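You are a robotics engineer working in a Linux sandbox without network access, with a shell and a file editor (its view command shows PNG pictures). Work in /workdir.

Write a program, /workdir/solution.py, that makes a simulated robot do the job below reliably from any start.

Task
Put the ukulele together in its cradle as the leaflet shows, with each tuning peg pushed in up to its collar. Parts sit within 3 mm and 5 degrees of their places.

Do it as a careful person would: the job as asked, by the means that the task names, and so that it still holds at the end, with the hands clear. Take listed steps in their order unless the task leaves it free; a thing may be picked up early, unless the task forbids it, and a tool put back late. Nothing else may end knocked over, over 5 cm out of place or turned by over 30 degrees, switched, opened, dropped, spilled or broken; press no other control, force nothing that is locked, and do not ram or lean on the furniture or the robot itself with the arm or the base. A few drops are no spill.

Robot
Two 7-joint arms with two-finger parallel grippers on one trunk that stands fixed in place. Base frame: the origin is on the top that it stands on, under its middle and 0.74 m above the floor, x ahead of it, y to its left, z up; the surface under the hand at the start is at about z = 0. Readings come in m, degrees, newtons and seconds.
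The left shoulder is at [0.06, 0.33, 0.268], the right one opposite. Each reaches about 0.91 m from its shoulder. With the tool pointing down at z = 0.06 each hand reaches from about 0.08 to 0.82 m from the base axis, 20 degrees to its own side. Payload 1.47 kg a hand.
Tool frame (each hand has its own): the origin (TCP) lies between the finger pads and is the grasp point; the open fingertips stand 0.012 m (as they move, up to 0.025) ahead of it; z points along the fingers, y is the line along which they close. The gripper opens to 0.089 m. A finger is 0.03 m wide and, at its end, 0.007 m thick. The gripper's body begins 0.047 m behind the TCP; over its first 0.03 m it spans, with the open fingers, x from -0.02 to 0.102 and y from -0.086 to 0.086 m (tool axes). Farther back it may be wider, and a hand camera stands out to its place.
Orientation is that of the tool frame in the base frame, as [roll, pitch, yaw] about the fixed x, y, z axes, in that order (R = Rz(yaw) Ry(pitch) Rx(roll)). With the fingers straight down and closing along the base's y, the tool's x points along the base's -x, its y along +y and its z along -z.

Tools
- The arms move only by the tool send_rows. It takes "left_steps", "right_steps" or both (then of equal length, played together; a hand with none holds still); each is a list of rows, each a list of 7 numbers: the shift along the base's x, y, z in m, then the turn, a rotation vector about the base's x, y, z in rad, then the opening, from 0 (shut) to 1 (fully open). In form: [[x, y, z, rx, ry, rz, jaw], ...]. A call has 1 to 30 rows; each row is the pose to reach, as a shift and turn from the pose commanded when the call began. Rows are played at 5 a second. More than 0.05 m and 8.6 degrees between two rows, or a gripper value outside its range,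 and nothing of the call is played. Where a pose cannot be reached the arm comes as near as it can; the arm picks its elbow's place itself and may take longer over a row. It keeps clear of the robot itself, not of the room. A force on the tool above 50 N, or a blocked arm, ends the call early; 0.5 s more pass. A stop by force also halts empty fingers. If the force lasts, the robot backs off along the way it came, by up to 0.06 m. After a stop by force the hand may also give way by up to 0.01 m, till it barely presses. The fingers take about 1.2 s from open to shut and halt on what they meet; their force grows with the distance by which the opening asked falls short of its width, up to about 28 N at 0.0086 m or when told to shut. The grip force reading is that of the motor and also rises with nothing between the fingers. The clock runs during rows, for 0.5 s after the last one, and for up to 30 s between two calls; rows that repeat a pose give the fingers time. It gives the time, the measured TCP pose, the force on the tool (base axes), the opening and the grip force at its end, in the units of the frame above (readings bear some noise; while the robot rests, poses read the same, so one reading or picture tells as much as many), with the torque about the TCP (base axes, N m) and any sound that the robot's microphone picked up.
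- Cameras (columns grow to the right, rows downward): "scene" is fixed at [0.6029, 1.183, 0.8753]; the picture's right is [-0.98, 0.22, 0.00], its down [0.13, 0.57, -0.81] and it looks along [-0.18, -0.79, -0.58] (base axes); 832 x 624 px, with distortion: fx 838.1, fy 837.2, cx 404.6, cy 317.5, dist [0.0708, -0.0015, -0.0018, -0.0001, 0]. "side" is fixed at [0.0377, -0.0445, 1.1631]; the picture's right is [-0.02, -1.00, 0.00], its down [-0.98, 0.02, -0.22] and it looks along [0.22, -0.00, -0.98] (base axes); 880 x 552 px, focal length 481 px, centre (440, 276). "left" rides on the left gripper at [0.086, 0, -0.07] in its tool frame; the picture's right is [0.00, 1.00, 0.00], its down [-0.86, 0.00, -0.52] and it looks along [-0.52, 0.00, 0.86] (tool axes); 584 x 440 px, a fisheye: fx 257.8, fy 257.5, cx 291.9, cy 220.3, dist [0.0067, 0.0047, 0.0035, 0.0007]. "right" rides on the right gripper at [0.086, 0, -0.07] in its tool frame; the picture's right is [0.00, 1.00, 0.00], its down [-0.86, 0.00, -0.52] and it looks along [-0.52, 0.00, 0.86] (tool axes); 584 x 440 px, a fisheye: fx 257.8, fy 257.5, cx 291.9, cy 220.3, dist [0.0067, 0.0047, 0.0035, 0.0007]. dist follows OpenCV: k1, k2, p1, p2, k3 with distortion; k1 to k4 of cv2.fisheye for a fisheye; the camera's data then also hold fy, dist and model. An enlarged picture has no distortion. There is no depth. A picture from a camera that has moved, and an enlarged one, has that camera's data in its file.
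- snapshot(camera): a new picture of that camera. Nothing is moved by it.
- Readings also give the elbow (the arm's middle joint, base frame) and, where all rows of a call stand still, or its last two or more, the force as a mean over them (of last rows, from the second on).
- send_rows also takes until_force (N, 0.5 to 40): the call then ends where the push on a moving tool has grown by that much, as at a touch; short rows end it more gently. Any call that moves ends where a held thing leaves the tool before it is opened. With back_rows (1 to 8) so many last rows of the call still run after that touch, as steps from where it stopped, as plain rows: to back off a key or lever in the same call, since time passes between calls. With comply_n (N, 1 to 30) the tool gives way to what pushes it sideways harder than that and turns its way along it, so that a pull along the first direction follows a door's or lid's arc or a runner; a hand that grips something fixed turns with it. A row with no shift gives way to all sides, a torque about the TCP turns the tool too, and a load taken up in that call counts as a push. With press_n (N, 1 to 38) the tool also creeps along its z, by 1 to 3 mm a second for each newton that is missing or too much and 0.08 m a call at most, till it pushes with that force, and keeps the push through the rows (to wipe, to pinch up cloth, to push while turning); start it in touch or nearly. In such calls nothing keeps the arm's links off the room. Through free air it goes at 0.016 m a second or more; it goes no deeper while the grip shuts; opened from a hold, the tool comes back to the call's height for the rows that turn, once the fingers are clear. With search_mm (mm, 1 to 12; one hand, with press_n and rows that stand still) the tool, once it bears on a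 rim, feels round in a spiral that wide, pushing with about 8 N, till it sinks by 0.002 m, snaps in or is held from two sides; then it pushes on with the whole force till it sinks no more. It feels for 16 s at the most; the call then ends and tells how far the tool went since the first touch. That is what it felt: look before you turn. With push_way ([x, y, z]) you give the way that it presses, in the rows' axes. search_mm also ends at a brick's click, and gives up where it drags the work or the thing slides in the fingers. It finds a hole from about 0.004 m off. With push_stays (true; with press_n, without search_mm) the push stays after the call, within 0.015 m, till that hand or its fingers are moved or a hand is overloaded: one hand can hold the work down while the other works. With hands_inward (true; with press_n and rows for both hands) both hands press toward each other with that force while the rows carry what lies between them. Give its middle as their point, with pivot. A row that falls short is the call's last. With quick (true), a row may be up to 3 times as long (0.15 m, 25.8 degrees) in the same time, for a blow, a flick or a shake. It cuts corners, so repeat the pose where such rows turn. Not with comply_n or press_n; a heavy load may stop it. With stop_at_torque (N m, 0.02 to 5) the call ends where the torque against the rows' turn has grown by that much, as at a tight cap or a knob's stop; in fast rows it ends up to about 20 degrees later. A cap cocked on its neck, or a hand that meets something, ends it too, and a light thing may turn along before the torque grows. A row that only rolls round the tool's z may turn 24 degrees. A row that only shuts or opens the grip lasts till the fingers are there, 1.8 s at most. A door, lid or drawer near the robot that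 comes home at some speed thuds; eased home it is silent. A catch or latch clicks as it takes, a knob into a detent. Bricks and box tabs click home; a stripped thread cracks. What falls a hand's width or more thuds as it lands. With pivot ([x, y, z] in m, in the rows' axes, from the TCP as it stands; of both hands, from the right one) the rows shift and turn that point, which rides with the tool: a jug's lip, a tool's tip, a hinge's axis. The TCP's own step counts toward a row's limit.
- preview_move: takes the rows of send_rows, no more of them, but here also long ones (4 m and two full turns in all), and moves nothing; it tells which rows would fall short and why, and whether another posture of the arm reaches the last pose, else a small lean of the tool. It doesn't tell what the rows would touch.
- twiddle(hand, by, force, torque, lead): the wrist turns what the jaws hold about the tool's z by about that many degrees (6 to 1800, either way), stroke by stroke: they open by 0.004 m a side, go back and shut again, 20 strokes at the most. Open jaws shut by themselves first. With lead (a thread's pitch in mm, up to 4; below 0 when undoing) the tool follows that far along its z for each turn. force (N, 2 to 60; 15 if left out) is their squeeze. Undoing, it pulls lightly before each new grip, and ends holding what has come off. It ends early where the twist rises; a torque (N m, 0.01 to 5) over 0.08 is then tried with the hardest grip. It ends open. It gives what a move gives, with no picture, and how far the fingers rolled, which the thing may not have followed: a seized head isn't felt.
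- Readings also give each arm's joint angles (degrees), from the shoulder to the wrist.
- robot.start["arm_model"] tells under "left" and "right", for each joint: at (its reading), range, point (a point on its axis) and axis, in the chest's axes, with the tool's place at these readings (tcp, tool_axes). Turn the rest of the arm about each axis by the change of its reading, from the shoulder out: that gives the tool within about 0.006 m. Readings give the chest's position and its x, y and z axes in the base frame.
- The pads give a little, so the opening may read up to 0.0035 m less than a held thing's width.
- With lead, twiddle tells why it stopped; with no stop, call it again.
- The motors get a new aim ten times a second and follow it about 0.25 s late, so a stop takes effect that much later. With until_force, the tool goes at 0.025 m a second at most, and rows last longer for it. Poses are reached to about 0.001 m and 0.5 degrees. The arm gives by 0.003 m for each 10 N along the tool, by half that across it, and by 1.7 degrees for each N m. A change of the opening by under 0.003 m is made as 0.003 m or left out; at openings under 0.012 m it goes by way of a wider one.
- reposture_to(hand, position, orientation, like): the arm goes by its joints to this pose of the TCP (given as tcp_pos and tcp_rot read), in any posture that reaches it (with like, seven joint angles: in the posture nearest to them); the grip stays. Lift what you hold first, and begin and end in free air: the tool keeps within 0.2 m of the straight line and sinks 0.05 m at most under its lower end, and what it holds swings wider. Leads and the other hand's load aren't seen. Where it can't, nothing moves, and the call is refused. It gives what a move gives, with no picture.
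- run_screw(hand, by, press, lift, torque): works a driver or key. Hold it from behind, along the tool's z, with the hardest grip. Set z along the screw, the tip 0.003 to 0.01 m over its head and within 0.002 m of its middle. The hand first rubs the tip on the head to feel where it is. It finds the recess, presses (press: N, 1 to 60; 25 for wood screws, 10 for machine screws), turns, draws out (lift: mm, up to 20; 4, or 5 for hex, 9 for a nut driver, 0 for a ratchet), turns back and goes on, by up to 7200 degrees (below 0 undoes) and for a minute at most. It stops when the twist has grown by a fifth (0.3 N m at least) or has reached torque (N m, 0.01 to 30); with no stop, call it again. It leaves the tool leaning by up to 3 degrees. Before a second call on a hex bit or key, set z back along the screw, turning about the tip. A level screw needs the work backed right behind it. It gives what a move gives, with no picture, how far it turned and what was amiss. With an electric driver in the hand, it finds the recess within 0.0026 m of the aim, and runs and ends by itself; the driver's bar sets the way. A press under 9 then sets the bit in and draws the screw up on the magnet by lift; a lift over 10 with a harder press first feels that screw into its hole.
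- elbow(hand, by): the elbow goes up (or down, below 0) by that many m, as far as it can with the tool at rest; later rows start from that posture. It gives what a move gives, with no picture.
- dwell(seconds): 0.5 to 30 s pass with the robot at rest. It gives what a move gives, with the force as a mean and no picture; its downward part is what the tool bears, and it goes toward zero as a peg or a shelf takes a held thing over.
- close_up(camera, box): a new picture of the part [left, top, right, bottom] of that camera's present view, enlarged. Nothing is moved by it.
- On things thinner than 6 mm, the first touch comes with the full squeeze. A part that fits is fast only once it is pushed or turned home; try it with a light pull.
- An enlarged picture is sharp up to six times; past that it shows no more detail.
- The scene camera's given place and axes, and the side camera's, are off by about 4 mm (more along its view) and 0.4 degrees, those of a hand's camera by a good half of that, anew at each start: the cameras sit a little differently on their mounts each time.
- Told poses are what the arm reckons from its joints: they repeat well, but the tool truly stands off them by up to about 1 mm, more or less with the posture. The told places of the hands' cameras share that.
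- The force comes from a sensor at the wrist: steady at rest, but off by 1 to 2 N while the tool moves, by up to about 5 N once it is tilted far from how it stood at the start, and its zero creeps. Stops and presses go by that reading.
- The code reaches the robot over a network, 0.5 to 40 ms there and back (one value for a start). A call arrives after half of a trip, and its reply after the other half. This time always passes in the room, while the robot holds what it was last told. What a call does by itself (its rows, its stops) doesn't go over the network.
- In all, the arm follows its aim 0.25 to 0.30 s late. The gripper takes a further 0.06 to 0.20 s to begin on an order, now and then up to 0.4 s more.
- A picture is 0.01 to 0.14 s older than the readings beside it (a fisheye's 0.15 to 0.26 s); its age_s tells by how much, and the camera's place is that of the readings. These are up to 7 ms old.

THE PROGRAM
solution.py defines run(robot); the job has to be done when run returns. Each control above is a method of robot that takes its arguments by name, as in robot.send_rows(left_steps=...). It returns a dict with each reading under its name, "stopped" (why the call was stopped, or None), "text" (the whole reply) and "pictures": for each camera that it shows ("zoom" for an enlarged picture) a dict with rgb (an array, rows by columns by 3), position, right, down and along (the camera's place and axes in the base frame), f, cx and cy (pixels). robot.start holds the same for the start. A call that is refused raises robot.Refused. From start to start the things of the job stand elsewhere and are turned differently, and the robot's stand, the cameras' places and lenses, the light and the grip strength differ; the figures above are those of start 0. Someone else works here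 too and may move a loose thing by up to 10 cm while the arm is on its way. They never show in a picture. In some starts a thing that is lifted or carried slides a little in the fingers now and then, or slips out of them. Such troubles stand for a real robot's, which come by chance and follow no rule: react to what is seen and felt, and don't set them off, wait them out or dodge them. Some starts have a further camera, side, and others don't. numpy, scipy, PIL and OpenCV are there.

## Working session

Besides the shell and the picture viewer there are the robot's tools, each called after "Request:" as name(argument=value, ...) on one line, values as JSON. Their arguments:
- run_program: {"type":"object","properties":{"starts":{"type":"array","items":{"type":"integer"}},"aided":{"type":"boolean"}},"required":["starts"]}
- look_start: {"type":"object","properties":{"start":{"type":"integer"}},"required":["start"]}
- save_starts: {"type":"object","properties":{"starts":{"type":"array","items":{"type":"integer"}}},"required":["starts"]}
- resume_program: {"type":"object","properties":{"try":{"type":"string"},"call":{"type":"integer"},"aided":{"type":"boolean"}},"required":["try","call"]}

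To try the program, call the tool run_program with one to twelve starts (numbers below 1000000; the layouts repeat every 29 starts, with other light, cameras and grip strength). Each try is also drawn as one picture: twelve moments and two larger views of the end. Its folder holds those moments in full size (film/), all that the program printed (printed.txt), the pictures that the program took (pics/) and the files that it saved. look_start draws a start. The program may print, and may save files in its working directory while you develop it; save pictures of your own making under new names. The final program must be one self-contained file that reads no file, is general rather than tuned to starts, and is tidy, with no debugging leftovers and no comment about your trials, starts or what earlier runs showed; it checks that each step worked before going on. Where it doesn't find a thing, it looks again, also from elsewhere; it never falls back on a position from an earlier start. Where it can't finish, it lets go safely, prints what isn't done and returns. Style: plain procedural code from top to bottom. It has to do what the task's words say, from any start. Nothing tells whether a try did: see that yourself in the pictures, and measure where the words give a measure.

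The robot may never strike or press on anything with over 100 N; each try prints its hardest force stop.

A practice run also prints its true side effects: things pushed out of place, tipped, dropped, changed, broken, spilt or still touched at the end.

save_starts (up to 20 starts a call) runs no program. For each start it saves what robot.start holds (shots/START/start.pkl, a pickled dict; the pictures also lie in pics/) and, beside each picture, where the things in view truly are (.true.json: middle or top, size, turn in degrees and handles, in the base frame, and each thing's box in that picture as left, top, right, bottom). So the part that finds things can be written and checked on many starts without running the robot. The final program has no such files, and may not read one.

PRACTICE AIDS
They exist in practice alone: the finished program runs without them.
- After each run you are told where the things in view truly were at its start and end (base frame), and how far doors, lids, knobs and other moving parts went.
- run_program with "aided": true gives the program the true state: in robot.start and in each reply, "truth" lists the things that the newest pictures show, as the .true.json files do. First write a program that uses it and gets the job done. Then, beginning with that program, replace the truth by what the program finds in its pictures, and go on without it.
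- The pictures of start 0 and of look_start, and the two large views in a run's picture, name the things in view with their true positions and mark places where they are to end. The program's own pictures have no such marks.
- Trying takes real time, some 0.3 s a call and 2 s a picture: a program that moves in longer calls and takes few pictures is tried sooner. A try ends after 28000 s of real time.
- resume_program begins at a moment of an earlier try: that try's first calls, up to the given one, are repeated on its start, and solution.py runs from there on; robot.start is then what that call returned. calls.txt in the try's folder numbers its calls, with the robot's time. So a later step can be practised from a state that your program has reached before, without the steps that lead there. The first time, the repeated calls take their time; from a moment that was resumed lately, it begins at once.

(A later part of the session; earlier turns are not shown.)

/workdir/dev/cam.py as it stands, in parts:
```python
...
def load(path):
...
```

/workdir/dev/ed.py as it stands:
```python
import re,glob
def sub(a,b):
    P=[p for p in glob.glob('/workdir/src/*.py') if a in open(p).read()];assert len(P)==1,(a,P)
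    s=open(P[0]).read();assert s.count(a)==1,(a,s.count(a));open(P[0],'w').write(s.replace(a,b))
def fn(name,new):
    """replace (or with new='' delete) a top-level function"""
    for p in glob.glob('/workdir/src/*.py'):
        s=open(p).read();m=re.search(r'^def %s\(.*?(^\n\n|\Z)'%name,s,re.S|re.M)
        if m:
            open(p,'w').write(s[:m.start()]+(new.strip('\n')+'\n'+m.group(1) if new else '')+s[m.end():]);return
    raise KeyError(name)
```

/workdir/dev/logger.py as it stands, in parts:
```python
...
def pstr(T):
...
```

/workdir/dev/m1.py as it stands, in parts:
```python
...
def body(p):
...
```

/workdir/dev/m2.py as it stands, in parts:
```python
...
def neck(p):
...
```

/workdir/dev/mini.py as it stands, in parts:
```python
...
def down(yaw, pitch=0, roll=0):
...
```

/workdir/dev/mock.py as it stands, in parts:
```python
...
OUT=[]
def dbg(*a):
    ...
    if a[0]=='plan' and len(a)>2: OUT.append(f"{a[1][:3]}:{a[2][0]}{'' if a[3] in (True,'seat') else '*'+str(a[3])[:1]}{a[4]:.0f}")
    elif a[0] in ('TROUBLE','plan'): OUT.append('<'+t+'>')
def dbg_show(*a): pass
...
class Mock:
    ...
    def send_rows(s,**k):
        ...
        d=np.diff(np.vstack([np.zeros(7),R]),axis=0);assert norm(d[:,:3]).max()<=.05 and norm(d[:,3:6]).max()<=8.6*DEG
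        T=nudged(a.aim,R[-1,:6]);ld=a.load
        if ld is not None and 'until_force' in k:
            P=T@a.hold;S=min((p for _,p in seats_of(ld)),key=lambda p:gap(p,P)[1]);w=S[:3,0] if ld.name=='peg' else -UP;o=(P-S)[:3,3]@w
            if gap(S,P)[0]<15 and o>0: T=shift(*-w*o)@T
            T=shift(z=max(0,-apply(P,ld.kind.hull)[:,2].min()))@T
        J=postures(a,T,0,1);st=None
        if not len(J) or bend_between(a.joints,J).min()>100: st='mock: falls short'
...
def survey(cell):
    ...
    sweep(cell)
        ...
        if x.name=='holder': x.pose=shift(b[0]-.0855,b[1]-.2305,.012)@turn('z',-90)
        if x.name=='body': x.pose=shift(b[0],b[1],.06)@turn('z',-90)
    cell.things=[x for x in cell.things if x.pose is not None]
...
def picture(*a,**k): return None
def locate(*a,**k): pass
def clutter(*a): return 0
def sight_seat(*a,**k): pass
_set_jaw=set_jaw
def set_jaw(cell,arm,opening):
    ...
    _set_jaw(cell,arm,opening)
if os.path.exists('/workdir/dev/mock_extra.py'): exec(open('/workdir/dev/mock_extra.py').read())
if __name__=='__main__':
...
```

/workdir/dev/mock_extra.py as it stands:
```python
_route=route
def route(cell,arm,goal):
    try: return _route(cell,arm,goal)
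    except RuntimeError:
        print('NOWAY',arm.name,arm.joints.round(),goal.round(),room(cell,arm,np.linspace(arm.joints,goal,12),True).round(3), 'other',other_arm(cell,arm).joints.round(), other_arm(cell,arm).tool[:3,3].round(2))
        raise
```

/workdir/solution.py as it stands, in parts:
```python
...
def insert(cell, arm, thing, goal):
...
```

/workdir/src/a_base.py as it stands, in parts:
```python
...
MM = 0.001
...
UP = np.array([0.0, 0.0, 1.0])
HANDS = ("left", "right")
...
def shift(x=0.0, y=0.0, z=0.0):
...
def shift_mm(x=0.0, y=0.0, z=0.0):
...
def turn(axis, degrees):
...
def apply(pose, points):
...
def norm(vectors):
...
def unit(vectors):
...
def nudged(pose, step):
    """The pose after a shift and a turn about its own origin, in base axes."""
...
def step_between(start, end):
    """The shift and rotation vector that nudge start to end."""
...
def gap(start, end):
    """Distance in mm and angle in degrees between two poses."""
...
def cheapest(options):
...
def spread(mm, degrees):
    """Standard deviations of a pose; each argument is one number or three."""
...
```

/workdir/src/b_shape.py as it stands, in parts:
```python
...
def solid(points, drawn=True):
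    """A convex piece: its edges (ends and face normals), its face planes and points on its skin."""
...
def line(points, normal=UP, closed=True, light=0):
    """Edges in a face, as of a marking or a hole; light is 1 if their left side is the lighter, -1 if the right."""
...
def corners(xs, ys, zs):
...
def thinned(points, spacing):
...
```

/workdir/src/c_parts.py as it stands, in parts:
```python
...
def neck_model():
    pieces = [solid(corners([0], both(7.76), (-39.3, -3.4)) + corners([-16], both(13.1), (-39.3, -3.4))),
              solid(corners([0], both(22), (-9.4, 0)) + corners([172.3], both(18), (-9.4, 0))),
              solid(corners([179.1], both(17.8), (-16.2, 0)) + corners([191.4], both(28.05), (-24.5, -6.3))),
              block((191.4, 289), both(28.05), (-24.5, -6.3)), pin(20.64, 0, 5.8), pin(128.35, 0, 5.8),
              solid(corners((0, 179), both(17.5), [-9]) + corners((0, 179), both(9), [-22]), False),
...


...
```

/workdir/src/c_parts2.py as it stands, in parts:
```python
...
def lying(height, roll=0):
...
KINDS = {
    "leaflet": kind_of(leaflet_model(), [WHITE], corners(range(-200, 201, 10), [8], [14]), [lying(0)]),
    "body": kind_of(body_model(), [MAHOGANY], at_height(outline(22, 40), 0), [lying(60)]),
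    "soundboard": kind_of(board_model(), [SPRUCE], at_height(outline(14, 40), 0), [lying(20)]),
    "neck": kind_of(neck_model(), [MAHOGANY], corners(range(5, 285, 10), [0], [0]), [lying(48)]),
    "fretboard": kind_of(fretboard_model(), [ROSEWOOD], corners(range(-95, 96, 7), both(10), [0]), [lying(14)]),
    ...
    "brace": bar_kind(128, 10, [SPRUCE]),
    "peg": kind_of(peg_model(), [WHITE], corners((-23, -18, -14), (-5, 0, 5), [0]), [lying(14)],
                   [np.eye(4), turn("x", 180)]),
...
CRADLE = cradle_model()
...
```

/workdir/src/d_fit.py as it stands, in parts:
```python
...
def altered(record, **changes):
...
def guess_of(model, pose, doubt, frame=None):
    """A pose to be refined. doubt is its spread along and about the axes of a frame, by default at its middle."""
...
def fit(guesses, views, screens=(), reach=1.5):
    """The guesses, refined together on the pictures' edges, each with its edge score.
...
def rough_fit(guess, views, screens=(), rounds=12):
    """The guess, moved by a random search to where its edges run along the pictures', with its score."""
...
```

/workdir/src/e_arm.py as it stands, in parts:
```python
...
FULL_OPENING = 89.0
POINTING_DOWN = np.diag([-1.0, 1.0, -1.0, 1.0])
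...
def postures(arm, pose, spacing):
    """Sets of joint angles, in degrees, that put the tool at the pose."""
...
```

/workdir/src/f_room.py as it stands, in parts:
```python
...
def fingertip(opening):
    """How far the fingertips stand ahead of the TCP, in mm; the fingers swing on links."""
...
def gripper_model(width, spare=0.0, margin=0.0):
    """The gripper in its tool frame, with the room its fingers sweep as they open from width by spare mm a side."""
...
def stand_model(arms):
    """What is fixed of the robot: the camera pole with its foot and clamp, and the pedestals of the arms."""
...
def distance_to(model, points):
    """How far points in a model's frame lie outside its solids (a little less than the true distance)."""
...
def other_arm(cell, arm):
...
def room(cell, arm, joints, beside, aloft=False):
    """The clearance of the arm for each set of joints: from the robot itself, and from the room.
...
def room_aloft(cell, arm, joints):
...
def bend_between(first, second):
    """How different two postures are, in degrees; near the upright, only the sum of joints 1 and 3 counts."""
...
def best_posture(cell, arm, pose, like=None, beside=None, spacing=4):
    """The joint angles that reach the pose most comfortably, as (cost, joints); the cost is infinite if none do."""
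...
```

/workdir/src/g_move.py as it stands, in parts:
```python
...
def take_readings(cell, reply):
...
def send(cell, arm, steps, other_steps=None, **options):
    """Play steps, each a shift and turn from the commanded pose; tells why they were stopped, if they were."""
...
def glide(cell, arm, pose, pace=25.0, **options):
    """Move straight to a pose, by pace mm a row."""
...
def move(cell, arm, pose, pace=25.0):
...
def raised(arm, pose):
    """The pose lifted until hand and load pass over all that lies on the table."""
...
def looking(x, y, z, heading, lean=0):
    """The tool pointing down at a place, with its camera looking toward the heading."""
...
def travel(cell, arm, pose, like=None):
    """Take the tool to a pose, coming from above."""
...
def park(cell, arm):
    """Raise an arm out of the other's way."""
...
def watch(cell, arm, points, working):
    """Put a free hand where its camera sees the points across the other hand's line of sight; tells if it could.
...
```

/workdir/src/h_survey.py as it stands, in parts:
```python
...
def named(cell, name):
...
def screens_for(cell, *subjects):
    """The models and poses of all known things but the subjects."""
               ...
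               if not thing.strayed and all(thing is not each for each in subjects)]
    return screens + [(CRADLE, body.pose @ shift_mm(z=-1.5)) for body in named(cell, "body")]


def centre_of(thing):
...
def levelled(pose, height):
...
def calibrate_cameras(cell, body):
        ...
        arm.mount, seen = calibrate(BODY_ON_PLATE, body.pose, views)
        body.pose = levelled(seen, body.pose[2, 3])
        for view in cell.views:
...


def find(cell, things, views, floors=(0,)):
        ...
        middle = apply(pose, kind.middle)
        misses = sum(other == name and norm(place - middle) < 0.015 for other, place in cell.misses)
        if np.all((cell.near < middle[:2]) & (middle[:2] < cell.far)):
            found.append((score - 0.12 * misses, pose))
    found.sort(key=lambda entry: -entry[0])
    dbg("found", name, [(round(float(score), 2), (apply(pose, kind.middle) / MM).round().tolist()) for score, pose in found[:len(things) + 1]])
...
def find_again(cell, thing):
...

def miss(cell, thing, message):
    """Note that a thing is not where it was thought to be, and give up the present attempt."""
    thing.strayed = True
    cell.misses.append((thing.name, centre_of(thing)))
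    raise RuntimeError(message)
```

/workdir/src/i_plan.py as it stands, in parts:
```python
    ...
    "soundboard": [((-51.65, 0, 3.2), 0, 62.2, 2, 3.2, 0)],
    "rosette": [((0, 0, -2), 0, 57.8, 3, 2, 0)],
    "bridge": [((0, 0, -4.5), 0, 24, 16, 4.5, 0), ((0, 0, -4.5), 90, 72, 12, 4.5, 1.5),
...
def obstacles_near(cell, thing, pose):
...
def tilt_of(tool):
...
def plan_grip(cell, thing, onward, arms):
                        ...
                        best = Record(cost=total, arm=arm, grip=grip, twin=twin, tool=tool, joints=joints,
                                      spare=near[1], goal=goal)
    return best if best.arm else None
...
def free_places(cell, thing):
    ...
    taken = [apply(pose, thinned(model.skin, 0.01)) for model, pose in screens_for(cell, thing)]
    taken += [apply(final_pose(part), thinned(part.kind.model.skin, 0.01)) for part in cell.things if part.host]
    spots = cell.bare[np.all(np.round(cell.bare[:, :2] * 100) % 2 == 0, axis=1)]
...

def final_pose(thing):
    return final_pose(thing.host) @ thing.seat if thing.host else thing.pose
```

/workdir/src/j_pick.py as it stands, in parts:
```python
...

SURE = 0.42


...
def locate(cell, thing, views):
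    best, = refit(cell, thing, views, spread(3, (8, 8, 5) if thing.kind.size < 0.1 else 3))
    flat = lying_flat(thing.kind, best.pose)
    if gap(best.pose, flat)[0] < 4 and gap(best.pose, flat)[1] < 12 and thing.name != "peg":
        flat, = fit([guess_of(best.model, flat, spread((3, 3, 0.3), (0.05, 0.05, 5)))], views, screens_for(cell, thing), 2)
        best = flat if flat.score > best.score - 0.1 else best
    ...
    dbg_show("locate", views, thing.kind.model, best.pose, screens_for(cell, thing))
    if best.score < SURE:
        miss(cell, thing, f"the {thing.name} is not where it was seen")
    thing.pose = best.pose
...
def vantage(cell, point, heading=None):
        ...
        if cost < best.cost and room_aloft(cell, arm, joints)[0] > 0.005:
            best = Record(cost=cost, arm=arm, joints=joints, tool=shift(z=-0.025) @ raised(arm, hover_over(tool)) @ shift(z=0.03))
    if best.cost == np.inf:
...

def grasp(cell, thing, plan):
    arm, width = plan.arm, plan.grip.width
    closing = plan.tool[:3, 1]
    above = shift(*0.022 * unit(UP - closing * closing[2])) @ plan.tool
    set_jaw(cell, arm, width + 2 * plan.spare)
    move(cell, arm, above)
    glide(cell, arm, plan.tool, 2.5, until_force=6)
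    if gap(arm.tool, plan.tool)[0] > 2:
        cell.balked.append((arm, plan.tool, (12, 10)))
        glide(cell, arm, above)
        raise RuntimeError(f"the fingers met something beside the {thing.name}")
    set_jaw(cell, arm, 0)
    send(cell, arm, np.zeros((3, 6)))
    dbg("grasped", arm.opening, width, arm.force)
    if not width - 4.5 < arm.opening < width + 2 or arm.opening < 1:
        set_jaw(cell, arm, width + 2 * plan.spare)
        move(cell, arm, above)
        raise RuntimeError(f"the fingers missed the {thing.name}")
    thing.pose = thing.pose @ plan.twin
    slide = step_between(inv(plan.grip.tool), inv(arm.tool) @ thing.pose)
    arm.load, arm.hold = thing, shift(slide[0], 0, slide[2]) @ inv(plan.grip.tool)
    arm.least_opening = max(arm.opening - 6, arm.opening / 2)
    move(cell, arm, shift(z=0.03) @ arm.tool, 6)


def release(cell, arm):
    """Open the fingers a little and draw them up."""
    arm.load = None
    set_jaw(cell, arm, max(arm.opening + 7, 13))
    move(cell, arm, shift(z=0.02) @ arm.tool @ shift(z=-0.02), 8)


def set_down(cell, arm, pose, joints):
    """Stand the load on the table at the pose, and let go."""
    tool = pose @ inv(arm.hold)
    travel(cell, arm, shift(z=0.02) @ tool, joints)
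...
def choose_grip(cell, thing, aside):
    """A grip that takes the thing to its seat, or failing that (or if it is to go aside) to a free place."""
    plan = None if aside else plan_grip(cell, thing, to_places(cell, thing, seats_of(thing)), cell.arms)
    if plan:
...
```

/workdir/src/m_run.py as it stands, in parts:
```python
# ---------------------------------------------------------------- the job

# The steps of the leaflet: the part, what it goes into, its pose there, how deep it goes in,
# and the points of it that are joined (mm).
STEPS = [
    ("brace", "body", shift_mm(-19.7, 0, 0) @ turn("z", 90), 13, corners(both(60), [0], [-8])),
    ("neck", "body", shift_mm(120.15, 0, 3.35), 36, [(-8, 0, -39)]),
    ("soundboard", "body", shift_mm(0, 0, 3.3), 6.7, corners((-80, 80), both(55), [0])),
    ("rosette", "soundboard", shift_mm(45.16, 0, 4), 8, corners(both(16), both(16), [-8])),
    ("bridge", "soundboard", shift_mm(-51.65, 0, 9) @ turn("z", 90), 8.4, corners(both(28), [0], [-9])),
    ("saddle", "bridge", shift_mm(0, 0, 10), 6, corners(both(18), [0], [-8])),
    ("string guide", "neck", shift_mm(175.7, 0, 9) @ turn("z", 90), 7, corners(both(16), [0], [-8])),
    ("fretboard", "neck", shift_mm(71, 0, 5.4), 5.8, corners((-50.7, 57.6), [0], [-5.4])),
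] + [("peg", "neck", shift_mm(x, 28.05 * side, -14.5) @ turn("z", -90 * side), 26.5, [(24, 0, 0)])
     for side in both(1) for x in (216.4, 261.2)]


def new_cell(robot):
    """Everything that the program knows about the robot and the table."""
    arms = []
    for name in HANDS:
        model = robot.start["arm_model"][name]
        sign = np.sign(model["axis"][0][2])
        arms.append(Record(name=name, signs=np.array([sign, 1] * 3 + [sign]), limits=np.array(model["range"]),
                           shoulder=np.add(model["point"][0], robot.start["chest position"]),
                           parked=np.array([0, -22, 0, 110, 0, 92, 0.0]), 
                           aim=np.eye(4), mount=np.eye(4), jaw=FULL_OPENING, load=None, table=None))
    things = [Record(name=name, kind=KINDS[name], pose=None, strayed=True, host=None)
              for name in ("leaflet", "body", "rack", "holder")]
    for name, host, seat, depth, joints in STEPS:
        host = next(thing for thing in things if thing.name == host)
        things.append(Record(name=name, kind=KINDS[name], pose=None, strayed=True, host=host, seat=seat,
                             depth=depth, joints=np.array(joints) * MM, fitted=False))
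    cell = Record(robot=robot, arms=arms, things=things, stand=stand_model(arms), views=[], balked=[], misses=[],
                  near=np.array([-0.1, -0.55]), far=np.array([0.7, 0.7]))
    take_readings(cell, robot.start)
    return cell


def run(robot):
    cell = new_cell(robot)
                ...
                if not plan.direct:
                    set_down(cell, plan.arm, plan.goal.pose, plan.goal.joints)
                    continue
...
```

View /workdir/tmp/a.png

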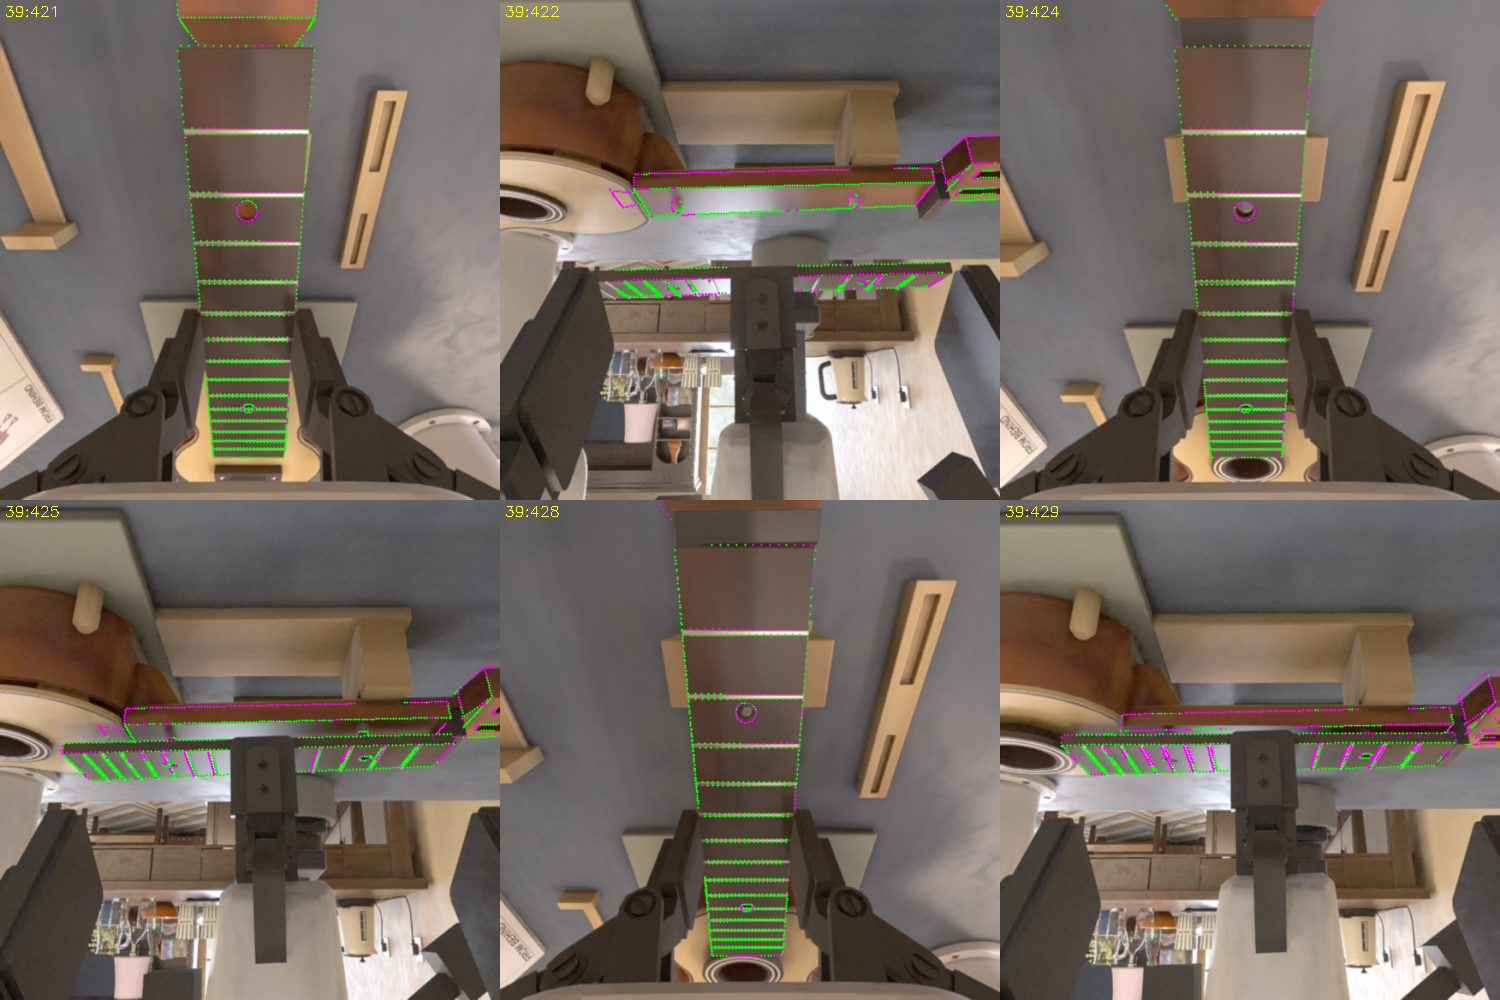

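```bash
cd /workdir && cp -r src tmp/src_020 && cat > src/k_fit.py <<'E'
# ---------------------------------------------------------------- fitting a part

SEATED = 1.5
HEADSTOCK_WIDTH = 56.1
LOOSE_HOST = spread((2.5, 2.5, 0.7), (0.2, 0.2, 0.5))
KNOWN_HOST = spread(0.2, 0.07)


def nearest_seat(thing):
    return min((pose for _, pose in seats_of(thing)), key=lambda pose: gap(pose, thing.pose)[1])


def still_out(thing):
    """How far, in mm, the part has yet to go in at the joint that lags most."""
    return np.max((apply(nearest_seat(thing), thing.joints) - apply(thing.pose, thing.joints)) @ way_in(thing)) / MM


def started(thing):
    """Whether the part is in line with its seat and some way in."""
    aside = norm(np.cross(apply(nearest_seat(thing), thing.kind.middle) - centre_of(thing), way_in(thing))) / MM
    return aside < 4 and gap(nearest_seat(thing), thing.pose)[1] < 10 and -3 < still_out(thing) < thing.depth - 2.5


def tool_at(arm, out):
    """The pose of the tool that holds its load in line with the seat, so many mm out of it."""
    return shift(*-way_in(arm.load) * out * MM) @ nearest_seat(arm.load) @ inv(arm.hold)


def note_pose(cell, thing, pose):
    """Give a thing a new pose; the parts fitted to it go along."""
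    for part in cell.things:
        if part.host is thing and part.fitted:
            note_pose(cell, part, pose @ inv(thing.pose) @ part.pose)
    thing.pose = pose


def sight_seat(cell, arms, thing, host_doubt=KNOWN_HOST):
    """Measure a part and what it goes into in the same pictures, from the working hand and the watching one."""
    arm, host, seat = arms[0], thing.host, nearest_seat(thing)
    around = (thing.joints[:, None] + np.array(corners(both(30), both(30), [0])) * MM).reshape(-1, 3)
    close = np.vstack([apply(thing.pose, around), apply(seat, around)])
    whole = np.vstack([close, apply(thing.pose, thing.kind.hull)])
    views = [picture(cell, each, points) for each in arms for points in ([close, whole] if thing.name == "neck" else [whole])]
    guesses = [guess_of(host.kind.model, host.pose, host_doubt, shift(*apply(seat, thing.joints).mean(axis=0))),
               guess_in_hand(arm) if arm.load else guess_of(thing.kind.model, thing.pose, spread(2.5, 3))]
    seen_host, seen_part = refit(guesses, views, screens_for(cell, thing, host))
    dbg("sight", len(arms), (seen_host.score, seen_part.score), "host", step_between(seat, seen_host.pose @ inv(host.pose) @ seat) / spread(1, 1), "part", step_between(inv(arm.tool) @ thing.pose, inv(arm.tool) @ seen_part.pose) / spread(1, 1))
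    dbg_show("host", views, seen_host.model, seen_host.pose, screens_for(cell, thing, host))
    dbg_show("part", views, seen_part.model, seen_part.pose, screens_for(cell, thing, host))
    if seen_part.score < FAINT and not arm.load:
        miss(cell, thing, f"the {thing.name} is not at its seat")
    if seen_part.score < FAINT or (seen_host.score < FAINT and host_doubt is LOOSE_HOST):
        raise RuntimeError(f"the {thing.name} cannot be made out at its seat")
    note_pose(cell, host, seen_host.pose)
    thing.pose, arm.hold = seen_part.pose, inv(arm.tool) @ seen_part.pose


def bring_to_seat(cell, arm, posture):
    """Carry the load to its seat, which is measured from the side first, since the load may hide it."""
    thing = arm.load
    step_aside(cell, arm, tool_at(arm, thing.depth + 8), posture)
    sight_seat(cell, [arm], thing, LOOSE_HOST)
    move(cell, arm, raised(arm, tool_at(arm, thing.depth + 8)))


def with_watcher(cell, arm, thing, posture):
    """The working hand, and the other one if it could be brought to watch the seat."""
    points = thing.kind.model.point
    near = apply(nearest_seat(thing), thinned(points[cdist(points, thing.joints).min(axis=1) < 0.03], 0.005))
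    watcher = other_arm(cell, arm)
    return [arm, watcher] if watch(cell, watcher, near - way_in(thing) * (thing.depth + 4) * MM, posture) else [arm]


def feel_about(cell, arm, radius):
    """Slide the load round in a spiral under a light push, so that it finds its way down."""
    turns = np.linspace(0, 6 * np.pi, 27)
    spiral = np.c_[np.cos(turns), np.sin(turns)] * np.linspace(0.3, radius, 27)[:, None] * MM
    send(cell, arm, np.pad(spiral, ((0, 3), (0, 4))), press_n=3, push_way=[0, 0, -1])


def lower_in(cell, arms, thing):
    """Lower the held part into its seat; where it catches, feel about, and failing that lift it and aim anew."""
    arm = arms[0]
    for trial in range(5):
        for out in 12, 4:
            move(cell, arm, tool_at(arm, thing.depth + out), 5)
            sight_seat(cell, arms, thing)
        glide(cell, arm, tool_at(arm, thing.depth + 2), 1)
        for out, enough in (thing.depth - 4.5, thing.depth - 2.3), (-3, thing.drop + SEATED):
            glide(cell, arm, tool_at(arm, out), 0.7, until_force=3 + trial)
            dbg("fed", still_out(thing), "of", thing.depth, step_between(nearest_seat(thing), thing.pose) / spread(1, 1))
            if still_out(thing) > enough:
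                feel_about(cell, arm, 1.2 + 0.3 * trial)
                dbg("felt", still_out(thing), arm.force)
            sight_seat(cell, arms, thing)
            dbg("seen", still_out(thing), step_between(nearest_seat(thing), thing.pose) / spread(1, 1))
            if still_out(thing) > enough:
                break
        else:
            return
        glide(cell, arm, shift_mm(z=thing.depth + 6 - still_out(thing)) @ arm.aim, 2)
    raise RuntimeError(f"the {thing.name} does not go in")


# ---------------------------------------------------------------- the pegs

def stance(cell, arm, face, beside):
    """The best way to stand shut fingers against a face, the y-z plane of a frame whose x points out of it.

    beside lists postures of the other arm. Gives (cost, joints above the place, tool pose).
    """
    options = [(np.inf, None, None)]
    for heading, along, outward in itertools.product((0, 90, 180, 270), (0, -15, 15, -30, 30), (0, 8, 16)):
        cost = abs(along) / 40 + (outward / 14) ** 2
        if cost < cheapest(options)[0]:
            axes = turn("y", outward) @ turn("x", along) @ turn("z", heading) @ POINTING_DOWN @ shift_mm(z=7 - fingertip(0))
            fingers = apply(axes, gripper_model(0).skin) / MM
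            pose = face @ shift_mm(-fingers[fingers[:, 2] < 4, 0].min()) @ axes
            strain, joints = best_posture(cell, arm, pose, beside=beside)
            if strain < np.inf:
                above, joints = best_posture(cell, arm, shift(*face[:3, 0] * 0.007 + 0.05 * UP) @ pose, joints, beside)
                options.append((cost + max(strain, above) + 0.7 * (gap(arm.tool, pose)[1] > 5), joints, pose))
    return cheapest(options)


def stand_against(cell, arm, face, beside):
    cost, joints, pose = stance(cell, arm, face, beside)
    if cost == np.inf:
        raise RuntimeError(f"the {arm.name} hand has no room at the headstock")
    dbg("stance", arm.name, cost, pstr(inv(face) @ pose), joints.round())
    near = shift(*face[:3, 0] * 0.007) @ pose
    set_jaw(cell, arm, 0)
    if max(gap(arm.tool, pose)) > 4:
        travel(cell, arm, shift(z=0.02) @ near, joints)
        move(cell, arm, near, 5)
    glide(cell, arm, pose, 1, until_force=4)


def far_face(cell, peg):
    """What lies opposite a peg while the neck is in line with the body: the headstock's side, or the peg there."""
    seat = final_pose(peg)
    beyond = any(other.fitted and other.seat[0, 3] == peg.seat[0, 3] for other in named(cell, "peg"))
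    seat[2, 3] = (peg.host.pose @ peg.seat)[2, 3]
    return seat @ shift_mm(HEADSTOCK_WIDTH) @ shift(-beyond * peg.kind.hull[:, 0].min())


def squeeze(cell, arm, peg, distance, most):
    """Push a peg in by a distance (mm), or till it is home, while the other hand holds its place against the push.

    The arms give way like springs, so both are steered by their readings and unwound together afterwards.
    """
    backer, push = other_arm(cell, arm), np.r_[way_in(peg), 0, 0, 0]
    starts = aims = arm.aim, backer.aim
    rest, out, slack, sliding = arm.force, still_out(peg), 0, peg.hardest_push
    for _ in range(70):
        ahead, astray = step_between(starts[0], arm.tool), step_between(starts[1], backer.tool)
        closed, force = (ahead - astray) @ push / MM, (rest - arm.force) @ push[:3]
        slack = min(closed, 5) if force < 2 else slack
        sliding = max(sliding, force) if closed - slack < out - 1.5 else sliding
        peg.hardest_push = max(peg.hardest_push, force)
        dbg("squeeze", closed - slack, force, astray[:3] / MM)
        if closed - slack > distance or force > min(most, sliding + 6):
            break
        steps = 1.4 * MM * push - 0.6 * (ahead - closed * MM * push), -0.6 * MM * push - 0.6 * astray
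        aims = list(map(nudged, aims, steps))
        if send(cell, arm, *[np.outer([0.5, 1], step) for step in steps]):
            aims = arm.tool, backer.tool
            break
    shares = np.minimum(np.arange(1, 13) / 10, 1)
    send(cell, arm, *[np.outer(shares, step_between(aim, each.tool)) for aim, each in zip(aims, (arm, backer))])
    dbg("unwound", arm.force, backer.force)


def start_peg(cell, arms, peg, posture):
    """Push the held peg part of the way in; the fingers' grip is too weak for the rest."""
    arm, backer = arms
    move(cell, arm, tool_at(arm, peg.depth + 8), 8)
    stand_against(cell, backer, far_face(cell, peg), [arm.joints, posture])
    sight_seat(cell, arms, peg, LOOSE_HOST)
    first_hold = arm.hold
    for _ in range(4):
        if not started(peg):
            move(cell, arm, tool_at(arm, peg.depth + 3), 3)
            sight_seat(cell, arms, peg, LOOSE_HOST)
            glide(cell, arm, tool_at(arm, peg.depth), 1)
        squeeze(cell, arm, peg, 7, 25)
        sight_seat(cell, arms, peg, LOOSE_HOST)
        dbg("seen", still_out(peg), step_between(nearest_seat(peg), peg.pose) / spread(1, 1))
        if still_out(peg) < 15 or gap(first_hold, arm.hold)[0] > 3:
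            break
    if not started(peg):
        raise RuntimeError("the peg does not go in")


def press_home(cell, arms, peg):
    """Push a started peg home by the end of its button, between the shut fingers of both hands."""
    arm, backer = arms
    end = peg.host.pose @ peg.seat @ shift(peg.kind.hull[:, 0].min() - still_out(peg) * MM) @ turn("z", 180)
    stand_against(cell, arm, end, backer.joints)
    stand_against(cell, backer, far_face(cell, peg), arm.joints)
    squeeze(cell, arm, peg, still_out(peg) + 3, 42)
    peg.pose = nearest_seat(peg)
    for each, away in (arm, -way_in(peg)), (backer, way_in(peg)):
        glide(cell, each, shift(*away * 0.006) @ each.tool, 3)
        move(cell, each, shift(z=0.04) @ each.tool)


E
cat > /tmp/e.py <<'E'
import sys; sys.path.insert(0,'/workdir/dev')
from ed import *
# models
sub('''              solid(corners([0], both(22), (-9.4, 0)) + corners([172.3], both(18), (-9.4, 0))),
              solid(corners([179.1], both(17.8), (-16.2, 0)) + corners([191.4], both(28.05), (-24.5, -6.3))),
''','''              solid(corners([0], both(22), (-9.4, 0)) + corners([172.3], both(18), (-9.4, 0)), False),
              solid(corners([179.1], both(17.8), (-16.2, 0)) + corners([191.4], both(28.05), (-24.5, -6.3)), False),
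              line([(0, -22, 0), (172.3, -18, 0), (172.3, 18, 0), (0, 22, 0)]),
              line([(191.4, -28.05, -6.3), (179.1, -17.8, 0), (179.1, 17.8, 0), (191.4, 28.05, -6.3)], closed=False),
''')
sub('''(-5, 0, 5), [0]), [lying(14)],''','''(-5, 0, 5), [0]), [lying(17), lying(7)],''')
# refit
fn('refit','''
def refit(guesses, views, screens):
    """The guesses as the views show them; the search is widened if the last of them fits poorly."""
    fits = [fit(guesses, views, screens, 2.5)]
    for width in 1, 3:
        rough = [rough_fit(each, views, screens, 20) for each in guesses[:-1]]
        rough.append(rough_fit(altered(guesses[-1], doubt=width * guesses[-1].doubt), views, screens, 20))
        fits.append(fit(rough, views, screens, 2.5))
        best = max(fits, key=lambda fitted: sum(each.score for each in fitted))
        if best[-1].score > SURE:
            break
    return best


def guess_in_hand(arm):
    """The load may have slid between the fingers, or turned about the line of their pinch."""
    pinch = arm.tool @ shift_mm(z=fingertip(arm.opening) - 4)
    return guess_of(arm.load.kind.model, arm.load.pose, spread((3, 0.7, 2), (0.7, 6, 0.7)), pinch)
''')
sub('SURE = 0.42\n','''# Edge scores: above the one a fit is trusted at once, below the other it is worthless.
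SURE, FAINT = 0.58, 0.32
''')
sub('''    best, = refit(cell, thing, views, spread(3, (8, 8, 5) if thing.kind.size < 0.1 else 3))
''','''    screens, doubt = screens_for(cell, thing), spread(3, (8, 8, 5) if thing.kind.size < 0.1 else 3)
    best, = refit([guess_of(thing.kind.model, thing.pose, doubt)], views, screens)
''')
sub("(0.05, 0.05, 5)))], views, screens_for(cell, thing), 2)","(0.05, 0.05, 5)))], views, screens, 2)")
sub("    if best.score < SURE:\n","    if best.score < max(FAINT, SURE - 0.12 * misses_at(cell, thing.name, centre_of(thing))):\n")
sub('''        misses = sum(other == name and norm(place - middle) < 0.015 for other, place in cell.misses)
        if np.all((cell.near < middle[:2]) & (middle[:2] < cell.far)):
            found.append((score - 0.12 * misses, pose))
''','''        inside = min(distance_to(model, apply(inv(place), middle)) for model, place in [(cell.stand, np.eye(4)), *screens])
        if np.all((cell.near < middle[:2]) & (middle[:2] < cell.far)) and inside > -0.01:
            found.append((score - 0.1 * misses_at(cell, name, middle), pose))
''')
fn('miss','''
def miss(cell, thing, message):
    """Note that a thing is not where it was thought to be, and give up the present attempt."""
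    thing.strayed = True
    cell.misses.append((thing.name, centre_of(thing)))
    raise RuntimeError(message)


def misses_at(cell, name, point):
    return sum(other == name and norm(place - point) < 0.015 for other, place in cell.misses)
''')
fn('inspect','''
def step_aside(cell, arm, pose, posture):
    """Take the tool to where it looks down on a pose from the side that has more room."""
    asides = [raised(arm, pose @ shift(x, y, -0.03)) for x, y in ((0, 0.07), (0, -0.07), (-0.07, 0), (0.05, 0), (0, 0))]
    roomy = []
    for aside in asides:
        cost, joints = best_posture(cell, arm, aside, posture)
        near = cost < np.inf and bend_between(posture, joints) < 70
        roomy.append(min(room_aloft(cell, arm, joints)[0], 0.02) if near else -1)
    travel(cell, arm, asides[np.argmax(roomy)], posture)


def inspect(cell, thing, plan):
    """Measure a lying thing from two places on the way to its grip."""
    arm, near = plan.arm, hover_over(plan.tool)
    park(cell, other_arm(cell, arm))
    set_jaw(cell, arm, plan.jaw)
    step_aside(cell, arm, near, plan.joints)
    views = [picture(cell, arm, apply(thing.pose, thing.kind.hull))]
    move(cell, arm, raised(arm, near))
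    move(cell, arm, near)
    locate(cell, thing, views + [picture(cell, arm, apply(thing.pose, thing.kind.hull))])
''')
sub("best = Record(cost=cost, arm=arm, joints=joints, tool=shift(z=-0.025) @ raised(arm, hover_over(tool)) @ shift(z=0.03))",
    """tool = shift(z=-0.025) @ raised(arm, hover_over(tool)) @ shift(z=0.03)
            best = Record(cost=cost, arm=arm, joints=joints, tool=tool, jaw=30)""")
fn('grasp','''
def grasp(cell, thing, plan):
    """Take the thing and lift it a little; both the opening and a picture have to show that it is held as planned."""
    arm, width = plan.arm, plan.grip.width
    closing = plan.tool[:3, 1]
    above = shift(*0.022 * unit(UP - closing * closing[2])) @ plan.tool
    set_jaw(cell, arm, plan.jaw)
    move(cell, arm, above)
    glide(cell, arm, plan.tool, 2.5, until_force=6)
    if gap(arm.tool, plan.tool)[0] > 2:
        cell.balked.append((arm, plan.tool, (12, 10)))
        glide(cell, arm, above)
        raise RuntimeError(f"the fingers met something beside the {thing.name}")
    set_jaw(cell, arm, 0)
    send(cell, arm, np.zeros((3, 6)))
    dbg("grasped", arm.opening, width, arm.force)
    if not max(1, width - 4.5) < arm.opening < width + 2:
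        set_jaw(cell, arm, plan.jaw)
        move(cell, arm, above)
        raise RuntimeError(f"the fingers missed the {thing.name}")
    slide = step_between(inv(plan.grip.tool), inv(arm.tool) @ thing.pose @ plan.twin)
    arm.load, arm.hold = thing, shift(slide[0], 0, slide[2]) @ inv(plan.grip.tool)
    arm.taken_from = Record(pose=thing.pose @ plan.twin, joints=plan.joints)
    arm.least_opening = max(arm.opening - 6, arm.opening / 2)
    move(cell, arm, shift(z=0.03) @ arm.tool, 6)
    views = [picture(cell, arm, apply(thing.pose, thing.kind.hull))]
    held, = refit([guess_in_hand(arm)], views, ())
    dbg("held", held.score, step_between(arm.hold, inv(arm.tool) @ held.pose) / spread(1, 1))
    dbg_show("held", views, held.model, held.pose, [])
    if held.score < FAINT:
        raise RuntimeError(f"the {thing.name} is not to be seen in the fingers")
    tipped, arm.hold = gap(thing.pose, held.pose)[1], inv(arm.tool) @ held.pose
    if tipped > 10:
        raise RuntimeError(f"the {thing.name} has tipped in the fingers")
''')
fn('set_down','''
def set_down(cell, arm, place):
    """Stand the load at a place on the table, and let go."""
    tool = place.pose @ inv(arm.hold)
    travel(cell, arm, shift(z=0.025) @ tool, place.joints)
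    glide(cell, arm, shift(z=-0.003) @ tool, 1, until_force=3)
    release(cell, arm)
''')
sub("spare=near[1], goal=goal)","jaw=grip.width + 2 * near[1], goal=goal)")
sub('''    "rosette": [((0, 0, -2), 0, 57.8, 3, 2, 0)],''','''    "rosette": [((0, 0, -3), 0, 57.8, 3, 3, 0)],''')
fn('to_places','''
def to_places(cell, thing, places, backed=False):
    """An onward step for plan_grip: to set the thing at one of the places, each (handicap, pose).

    If it is to be pushed in backed, there has to be room for the other hand as well.
    """
    known, costs, nearby, backings = {}, {}, {}, {}

    def at_place(arm, grip, pose, joints):
        spot, tool = tuple(np.round(apply(pose, thing.kind.middle), 2)), pose @ grip.tool
        if spot not in nearby:
            nearby[spot] = obstacles_near(cell, thing, pose)
        cost = crowding(cell, nearby[spot], tool, grip.width, 3)
        if backed and cost < np.inf and id(joints) not in backings:
            strain, _ = best_posture(cell, arm, shift(*-way_in(thing) * 0.04) @ tool, joints)
            backing, _, _ = stance(cell, other_arm(cell, arm), far_face(cell, thing), joints)
            backings[id(joints)] = 0.2 * strain + 0.4 * backing
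        return cost + backings.get(id(joints), 0)

    def onward(arm, grip, limit):
        goal = None
        for number, (handicap, pose) in enumerate(places):
            cost, key = handicap + (tilt_of(pose @ grip.tool) / 15) ** 2, (arm.name, id(grip), number)
            if cost < limit:
                strain, joints = comfort(cell, arm, pose @ grip.tool, known)
                if cost + strain < limit and key not in costs:
                    costs[key] = at_place(arm, grip, pose, joints)
                if cost + strain < limit and cost + strain + costs[key] < limit:
                    limit, goal = cost + strain + costs[key], Record(pose=pose, joints=joints)
        return limit, goal

    return onward
''')
fn('seats_of','''
def seats_of(thing, above=0):
    return [(0, shift_mm(z=above) @ thing.host.pose @ thing.seat @ twin) for twin in thing.kind.twins]


def way_in(thing):
    return (thing.host.pose @ thing.seat)[:3, 0] if thing.name == "peg" else -UP
''')
sub("to_places(cell, thing, seats_of(thing)), cell.arms)","seating, cell.arms)")
sub('''    plan = None if aside else''','''    seating = to_places(cell, thing, seats_of(thing, thing.drop), backed=thing.name == "peg")
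    plan = None if aside else''')
fn('final_pose','''
def final_pose(thing):
    return final_pose(thing.host) @ thing.seat if thing.host else thing.home
''')
sub("body.pose = levelled(seen, body.pose[2, 3])","body.pose = body.home = levelled(seen, body.pose[2, 3])")
sub("(CRADLE, body.pose @ shift_mm(z=-1.5)) for body in named(cell, \"body\")]","(CRADLE, body.home @ shift_mm(z=-1.5)) for body in named(cell, \"body\") if body.home is not None]")
fn('vantage','''
def vantage(cell, point, arms):
    """A comfortable way for one of the arms to hover over a place, in the form of a plan to grip there."""
    best = Record(cost=np.inf)
    for arm, heading, lean in itertools.product(arms, range(0, 360, 30), (0, 20, -20)):
        hover = raised(arm, hover_over(looking(*point, heading, lean)))
        cost, joints = best_posture(cell, arm, hover)
        if cost + abs(lean) / 20 < best.cost and room_aloft(cell, arm, joints)[0] > 0.005:
            tool = shift(z=-0.025) @ hover @ shift(z=0.03)
            best = Record(cost=cost + abs(lean) / 20, arm=arm, joints=joints, tool=tool, jaw=30)
    if best.cost == np.inf:
        raise RuntimeError("no arm can look there")
    return best
''')
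s=open('/workdir/src/m_run.py').read()
s='''# ---------------------------------------------------------------- the job

# The steps of the leaflet: the part, what it goes into, its pose there, how deep it goes in,
# how far above its seat it is let go, and the points of it that are joined (mm).
STEPS = [
    ("brace", "body", shift_mm(-19.7, 0, 0) @ turn("z", 90), 13, 0, corners(both(60), [0], [-8])),
    ("neck", "body", shift_mm(120.15, 0, 3.35), 36, 0, [(-8, 0, -39)]),
    ("soundboard", "body", shift_mm(0, 0, 3.3), 6.7, 0, corners((-80, 80), both(55), [0])),
    ("rosette", "soundboard", shift_mm(45.16, 0, 4), 8, 3.5, corners(both(16), both(16), [-8])),
    ("bridge", "soundboard", shift_mm(-51.65, 0, 9) @ turn("z", 90), 8.4, 0, corners(both(28), [0], [-9])),
    ("saddle", "bridge", shift_mm(0, 0, 10), 6, 0, corners(both(18), [0], [-8])),
    ("string guide", "neck", shift_mm(175.7, 0, 10) @ turn("z", 90), 6, 0, corners(both(16), [0], [-8])),
    ("fretboard", "neck", shift_mm(71, 0, 5.4), 5.8, 0, corners((-50.7, 57.6), [0], [-5.4])),
] + [("peg", "neck", shift_mm(x, 28.05 * side, -14.5) @ turn("z", -90 * side), 26.5, 0, [(24, 0, 0)])
     for side in both(1) for x in (216.4, 261.2)]


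def new_cell(robot):
    """Everything that the program knows about the robot and the table."""
    arms = []
    for name in HANDS:
        model = robot.start["arm_model"][name]
        sign = np.sign(model["axis"][0][2])
        arms.append(Record(name=name, signs=np.array([sign, 1] * 3 + [sign]), limits=np.array(model["range"]),
                           shoulder=np.add(model["point"][0], robot.start["chest position"]),
                           parked=np.array([0, -22, 0, 110, 0, 92, 0.0]),
                           aim=np.eye(4), mount=np.eye(4), jaw=FULL_OPENING, load=None, table=None))
    things = [Record(name=name, kind=KINDS[name], pose=None, strayed=True, host=None, home=None)
              for name in ("leaflet", "body", "rack", "holder")]
    for name, host, seat, depth, drop, joints in STEPS:
        host = next(thing for thing in things if thing.name == host)
        things.append(Record(name=name, kind=KINDS[name], pose=None, strayed=True, host=host, seat=seat, depth=depth,
                             drop=drop, joints=np.array(joints) * MM, fitted=False, workers=arms, hardest_push=0))
    cell = Record(robot=robot, arms=arms, things=things, parts=[thing for thing in things if thing.host],
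                  stand=stand_model(arms), views=[], balked=[], misses=[],
                  near=np.array([-0.1, -0.55]), far=np.array([0.7, 0.7]))
    take_readings(cell, robot.start)
    return cell


def stand_clear(cell):
    """Put back what is held (but leave a peg that is started), and raise both arms."""
    for arm in sorted(cell.arms, key=lambda arm: bool(arm.load)):
        if arm.load and arm.load.name == "peg" and started(arm.load):
            release(cell, arm)
        if arm.load:
            glide(cell, arm, shift(*-way_in(arm.load) * 0.005) @ arm.aim, 3)
            set_down(cell, arm, arm.taken_from)
        park(cell, arm)


def in_the_way(cell, part, neck):
    """Whether the neck, once fitted, would make a loose part hard to get at."""
    seated = apply(final_pose(neck), thinned(neck.kind.model.skin, 0.01))
    if part.strayed or cdist(seated[:, :2], apply(part.pose, part.kind.patch)[:, :2]).min() > 0.08:
        return False
    lying, neck.pose = neck.pose, final_pose(neck)
    plan = plan_grip(cell, part, lambda arm, grip, limit: (0, True), cell.arms)
    neck.pose = lying
    sooner = plan_grip(cell, part, lambda arm, grip, limit: (0, True), cell.arms)
    dbg("in the way?", part.name, plan and plan.cost, sooner and sooner.cost)
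    return bool(sooner) and (not plan or plan.cost > sooner.cost + 2.5)


def put_aside(cell, part):
    plan = pick_up(cell, part, aside=True)
    set_down(cell, plan.arm, plan.goal)


def fetch(cell, part):
    """Pick a part up in a grip that seats it, if need be by way of a free place on the table."""
    for _ in range(4):
        plan = pick_up(cell, part)
        if plan.direct:
            return plan
        set_down(cell, plan.arm, plan.goal)
    raise RuntimeError(f"no grip brings the {part.name} to its seat")


def install(cell, part):
    """Do one step of the leaflet, or what is left of it, and see that it worked."""
    if part.strayed:
        find_again(cell, part)
    if started(part):
        plan = vantage(cell, centre_of(part), part.workers)
        travel(cell, plan.arm, hover_over(plan.tool), plan.joints)
        arms = with_watcher(cell, plan.arm, part, plan.joints)
    else:
        plan = fetch(cell, part)
        part.workers, arms = [plan.arm], [plan.arm, other_arm(cell, plan.arm)]
        bring_to_seat(cell, plan.arm, plan.goal.joints)
        if part.name == "peg":
            start_peg(cell, arms, part, plan.goal.joints)
        else:
            arms = with_watcher(cell, plan.arm, part, plan.goal.joints)
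            lower_in(cell, arms, part)
        release(cell, plan.arm)
    if part.name == "peg":
        sight_seat(cell, arms, part, LOOSE_HOST)
        arms = [plan.arm, other_arm(cell, plan.arm)]
        press_home(cell, arms, part)
    sight_seat(cell, arms, part, LOOSE_HOST if part.name == "peg" else KNOWN_HOST)
    dbg("RESULT", part.name, still_out(part), step_between(np.eye(4), inv(nearest_seat(part)) @ part.pose) / spread(1, 1))
    if not started(part) or still_out(part) > SEATED:
        raise RuntimeError(f"the {part.name} is not home")
    part.fitted = True


def persevere(cell, action, *arguments):
    """Do something; after a trouble, put things in order and try again."""
    for attempt in range(7):
        try:
            if attempt:
                stand_clear(cell)
            return action(cell, *arguments)
        except (RuntimeError, cell.robot.Refused) as trouble:
            dbg("TROUBLE", trouble)
            last_trouble = trouble
    raise RuntimeError(last_trouble)


def assemble(cell):
    persevere(cell, survey)
    for number, part in enumerate(cell.parts):
        for later in cell.parts[number + 1:] if part.name == "neck" else ():
            if in_the_way(cell, later, part):
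                persevere(cell, put_aside, later)
        persevere(cell, install, part)


def run(robot):
    cell = new_cell(robot)
    try:
        assemble(cell)
        print("The ukulele is assembled.")
    except RuntimeError as trouble:
        print(f"Stopped, because {trouble}. Not fitted:", ", ".join(part.name for part in cell.parts if not part.fitted))
    try:
        stand_clear(cell)
    except (RuntimeError, robot.Refused) as trouble:
        print(f"The arms could not be parked, because {trouble}.")
        for arm in cell.arms:
            with contextlib.suppress(RuntimeError, robot.Refused):
                if arm.load:
                    glide(cell, arm, shift(z=-arm.tool[2, 3]) @ arm.tool, until_force=3)
                    release(cell, arm)
                move(cell, arm, raised(arm, arm.tool))
'''
open('/workdir/src/m_run.py','w').write(s)
E
python3 /tmp/e.py && cd dev && python3 - <<'E'
s=open('mock.py').read()
s=s.replace("J=postures(a,T,0,1)","J=postures(a,T,0.5)")
s=s.replace("T=nudged(a.aim,R[-1,:6])","T=a.aim")
s=s.replace("x.pose=shift(b[0],b[1],.06)@turn('z',-90)","x.pose=x.home=shift(b[0],b[1],.06)@turn('z',-90)")
s=s.replace("def clutter(*a): return 0","""def clutter(*a): return 0
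def refit(g,*a): return [altered(x,score=1) for x in g]
def squeeze(cell,arm,peg,distance,most): glide(cell,arm,shift(*way_in(peg)*min(distance,still_out(peg))*MM)@arm.aim)""")
s=s.replace("    elif a[0] in ('TROUBLE','plan')","    elif a[0]=='stance': OUT.append(f'/{a[1][0]}{a[2]:.0f}')\n    elif a[0] in ('TROUBLE','plan')")
s=s.replace("[:420]","[:520]")
open('mock.py','w').write(s)
E
timeout 500 python3 mock.py 0 17 -v | cut -c1-190 | grep -vE "^(fed|seen|held|grasped|RESULT)" | uniq | tail -50
```

```text
)
  File "/workdir/src/m_run.py", line 73, in fetch
    plan = pick_up(cell, part)
  File "/workdir/src/j_pick.py", line 156, in pick_up
    plan = choose_grip(cell, thing, aside)
  File "/workdir/src/j_pick.py", line 148, in choose_grip
    dbg("plan", thing.name, *([plan.arm.name, plan.direct, plan.cost, plan.grip.cost, plan.grip.width, plan.spare, pstr(plan.grip.tool), plan.joints.round()] if plan else []))
                                                                                                       ^^^^^^^^^^
AttributeError: 'types.SimpleNamespace' object has no attribute 'spare'

17 8s 63 
```

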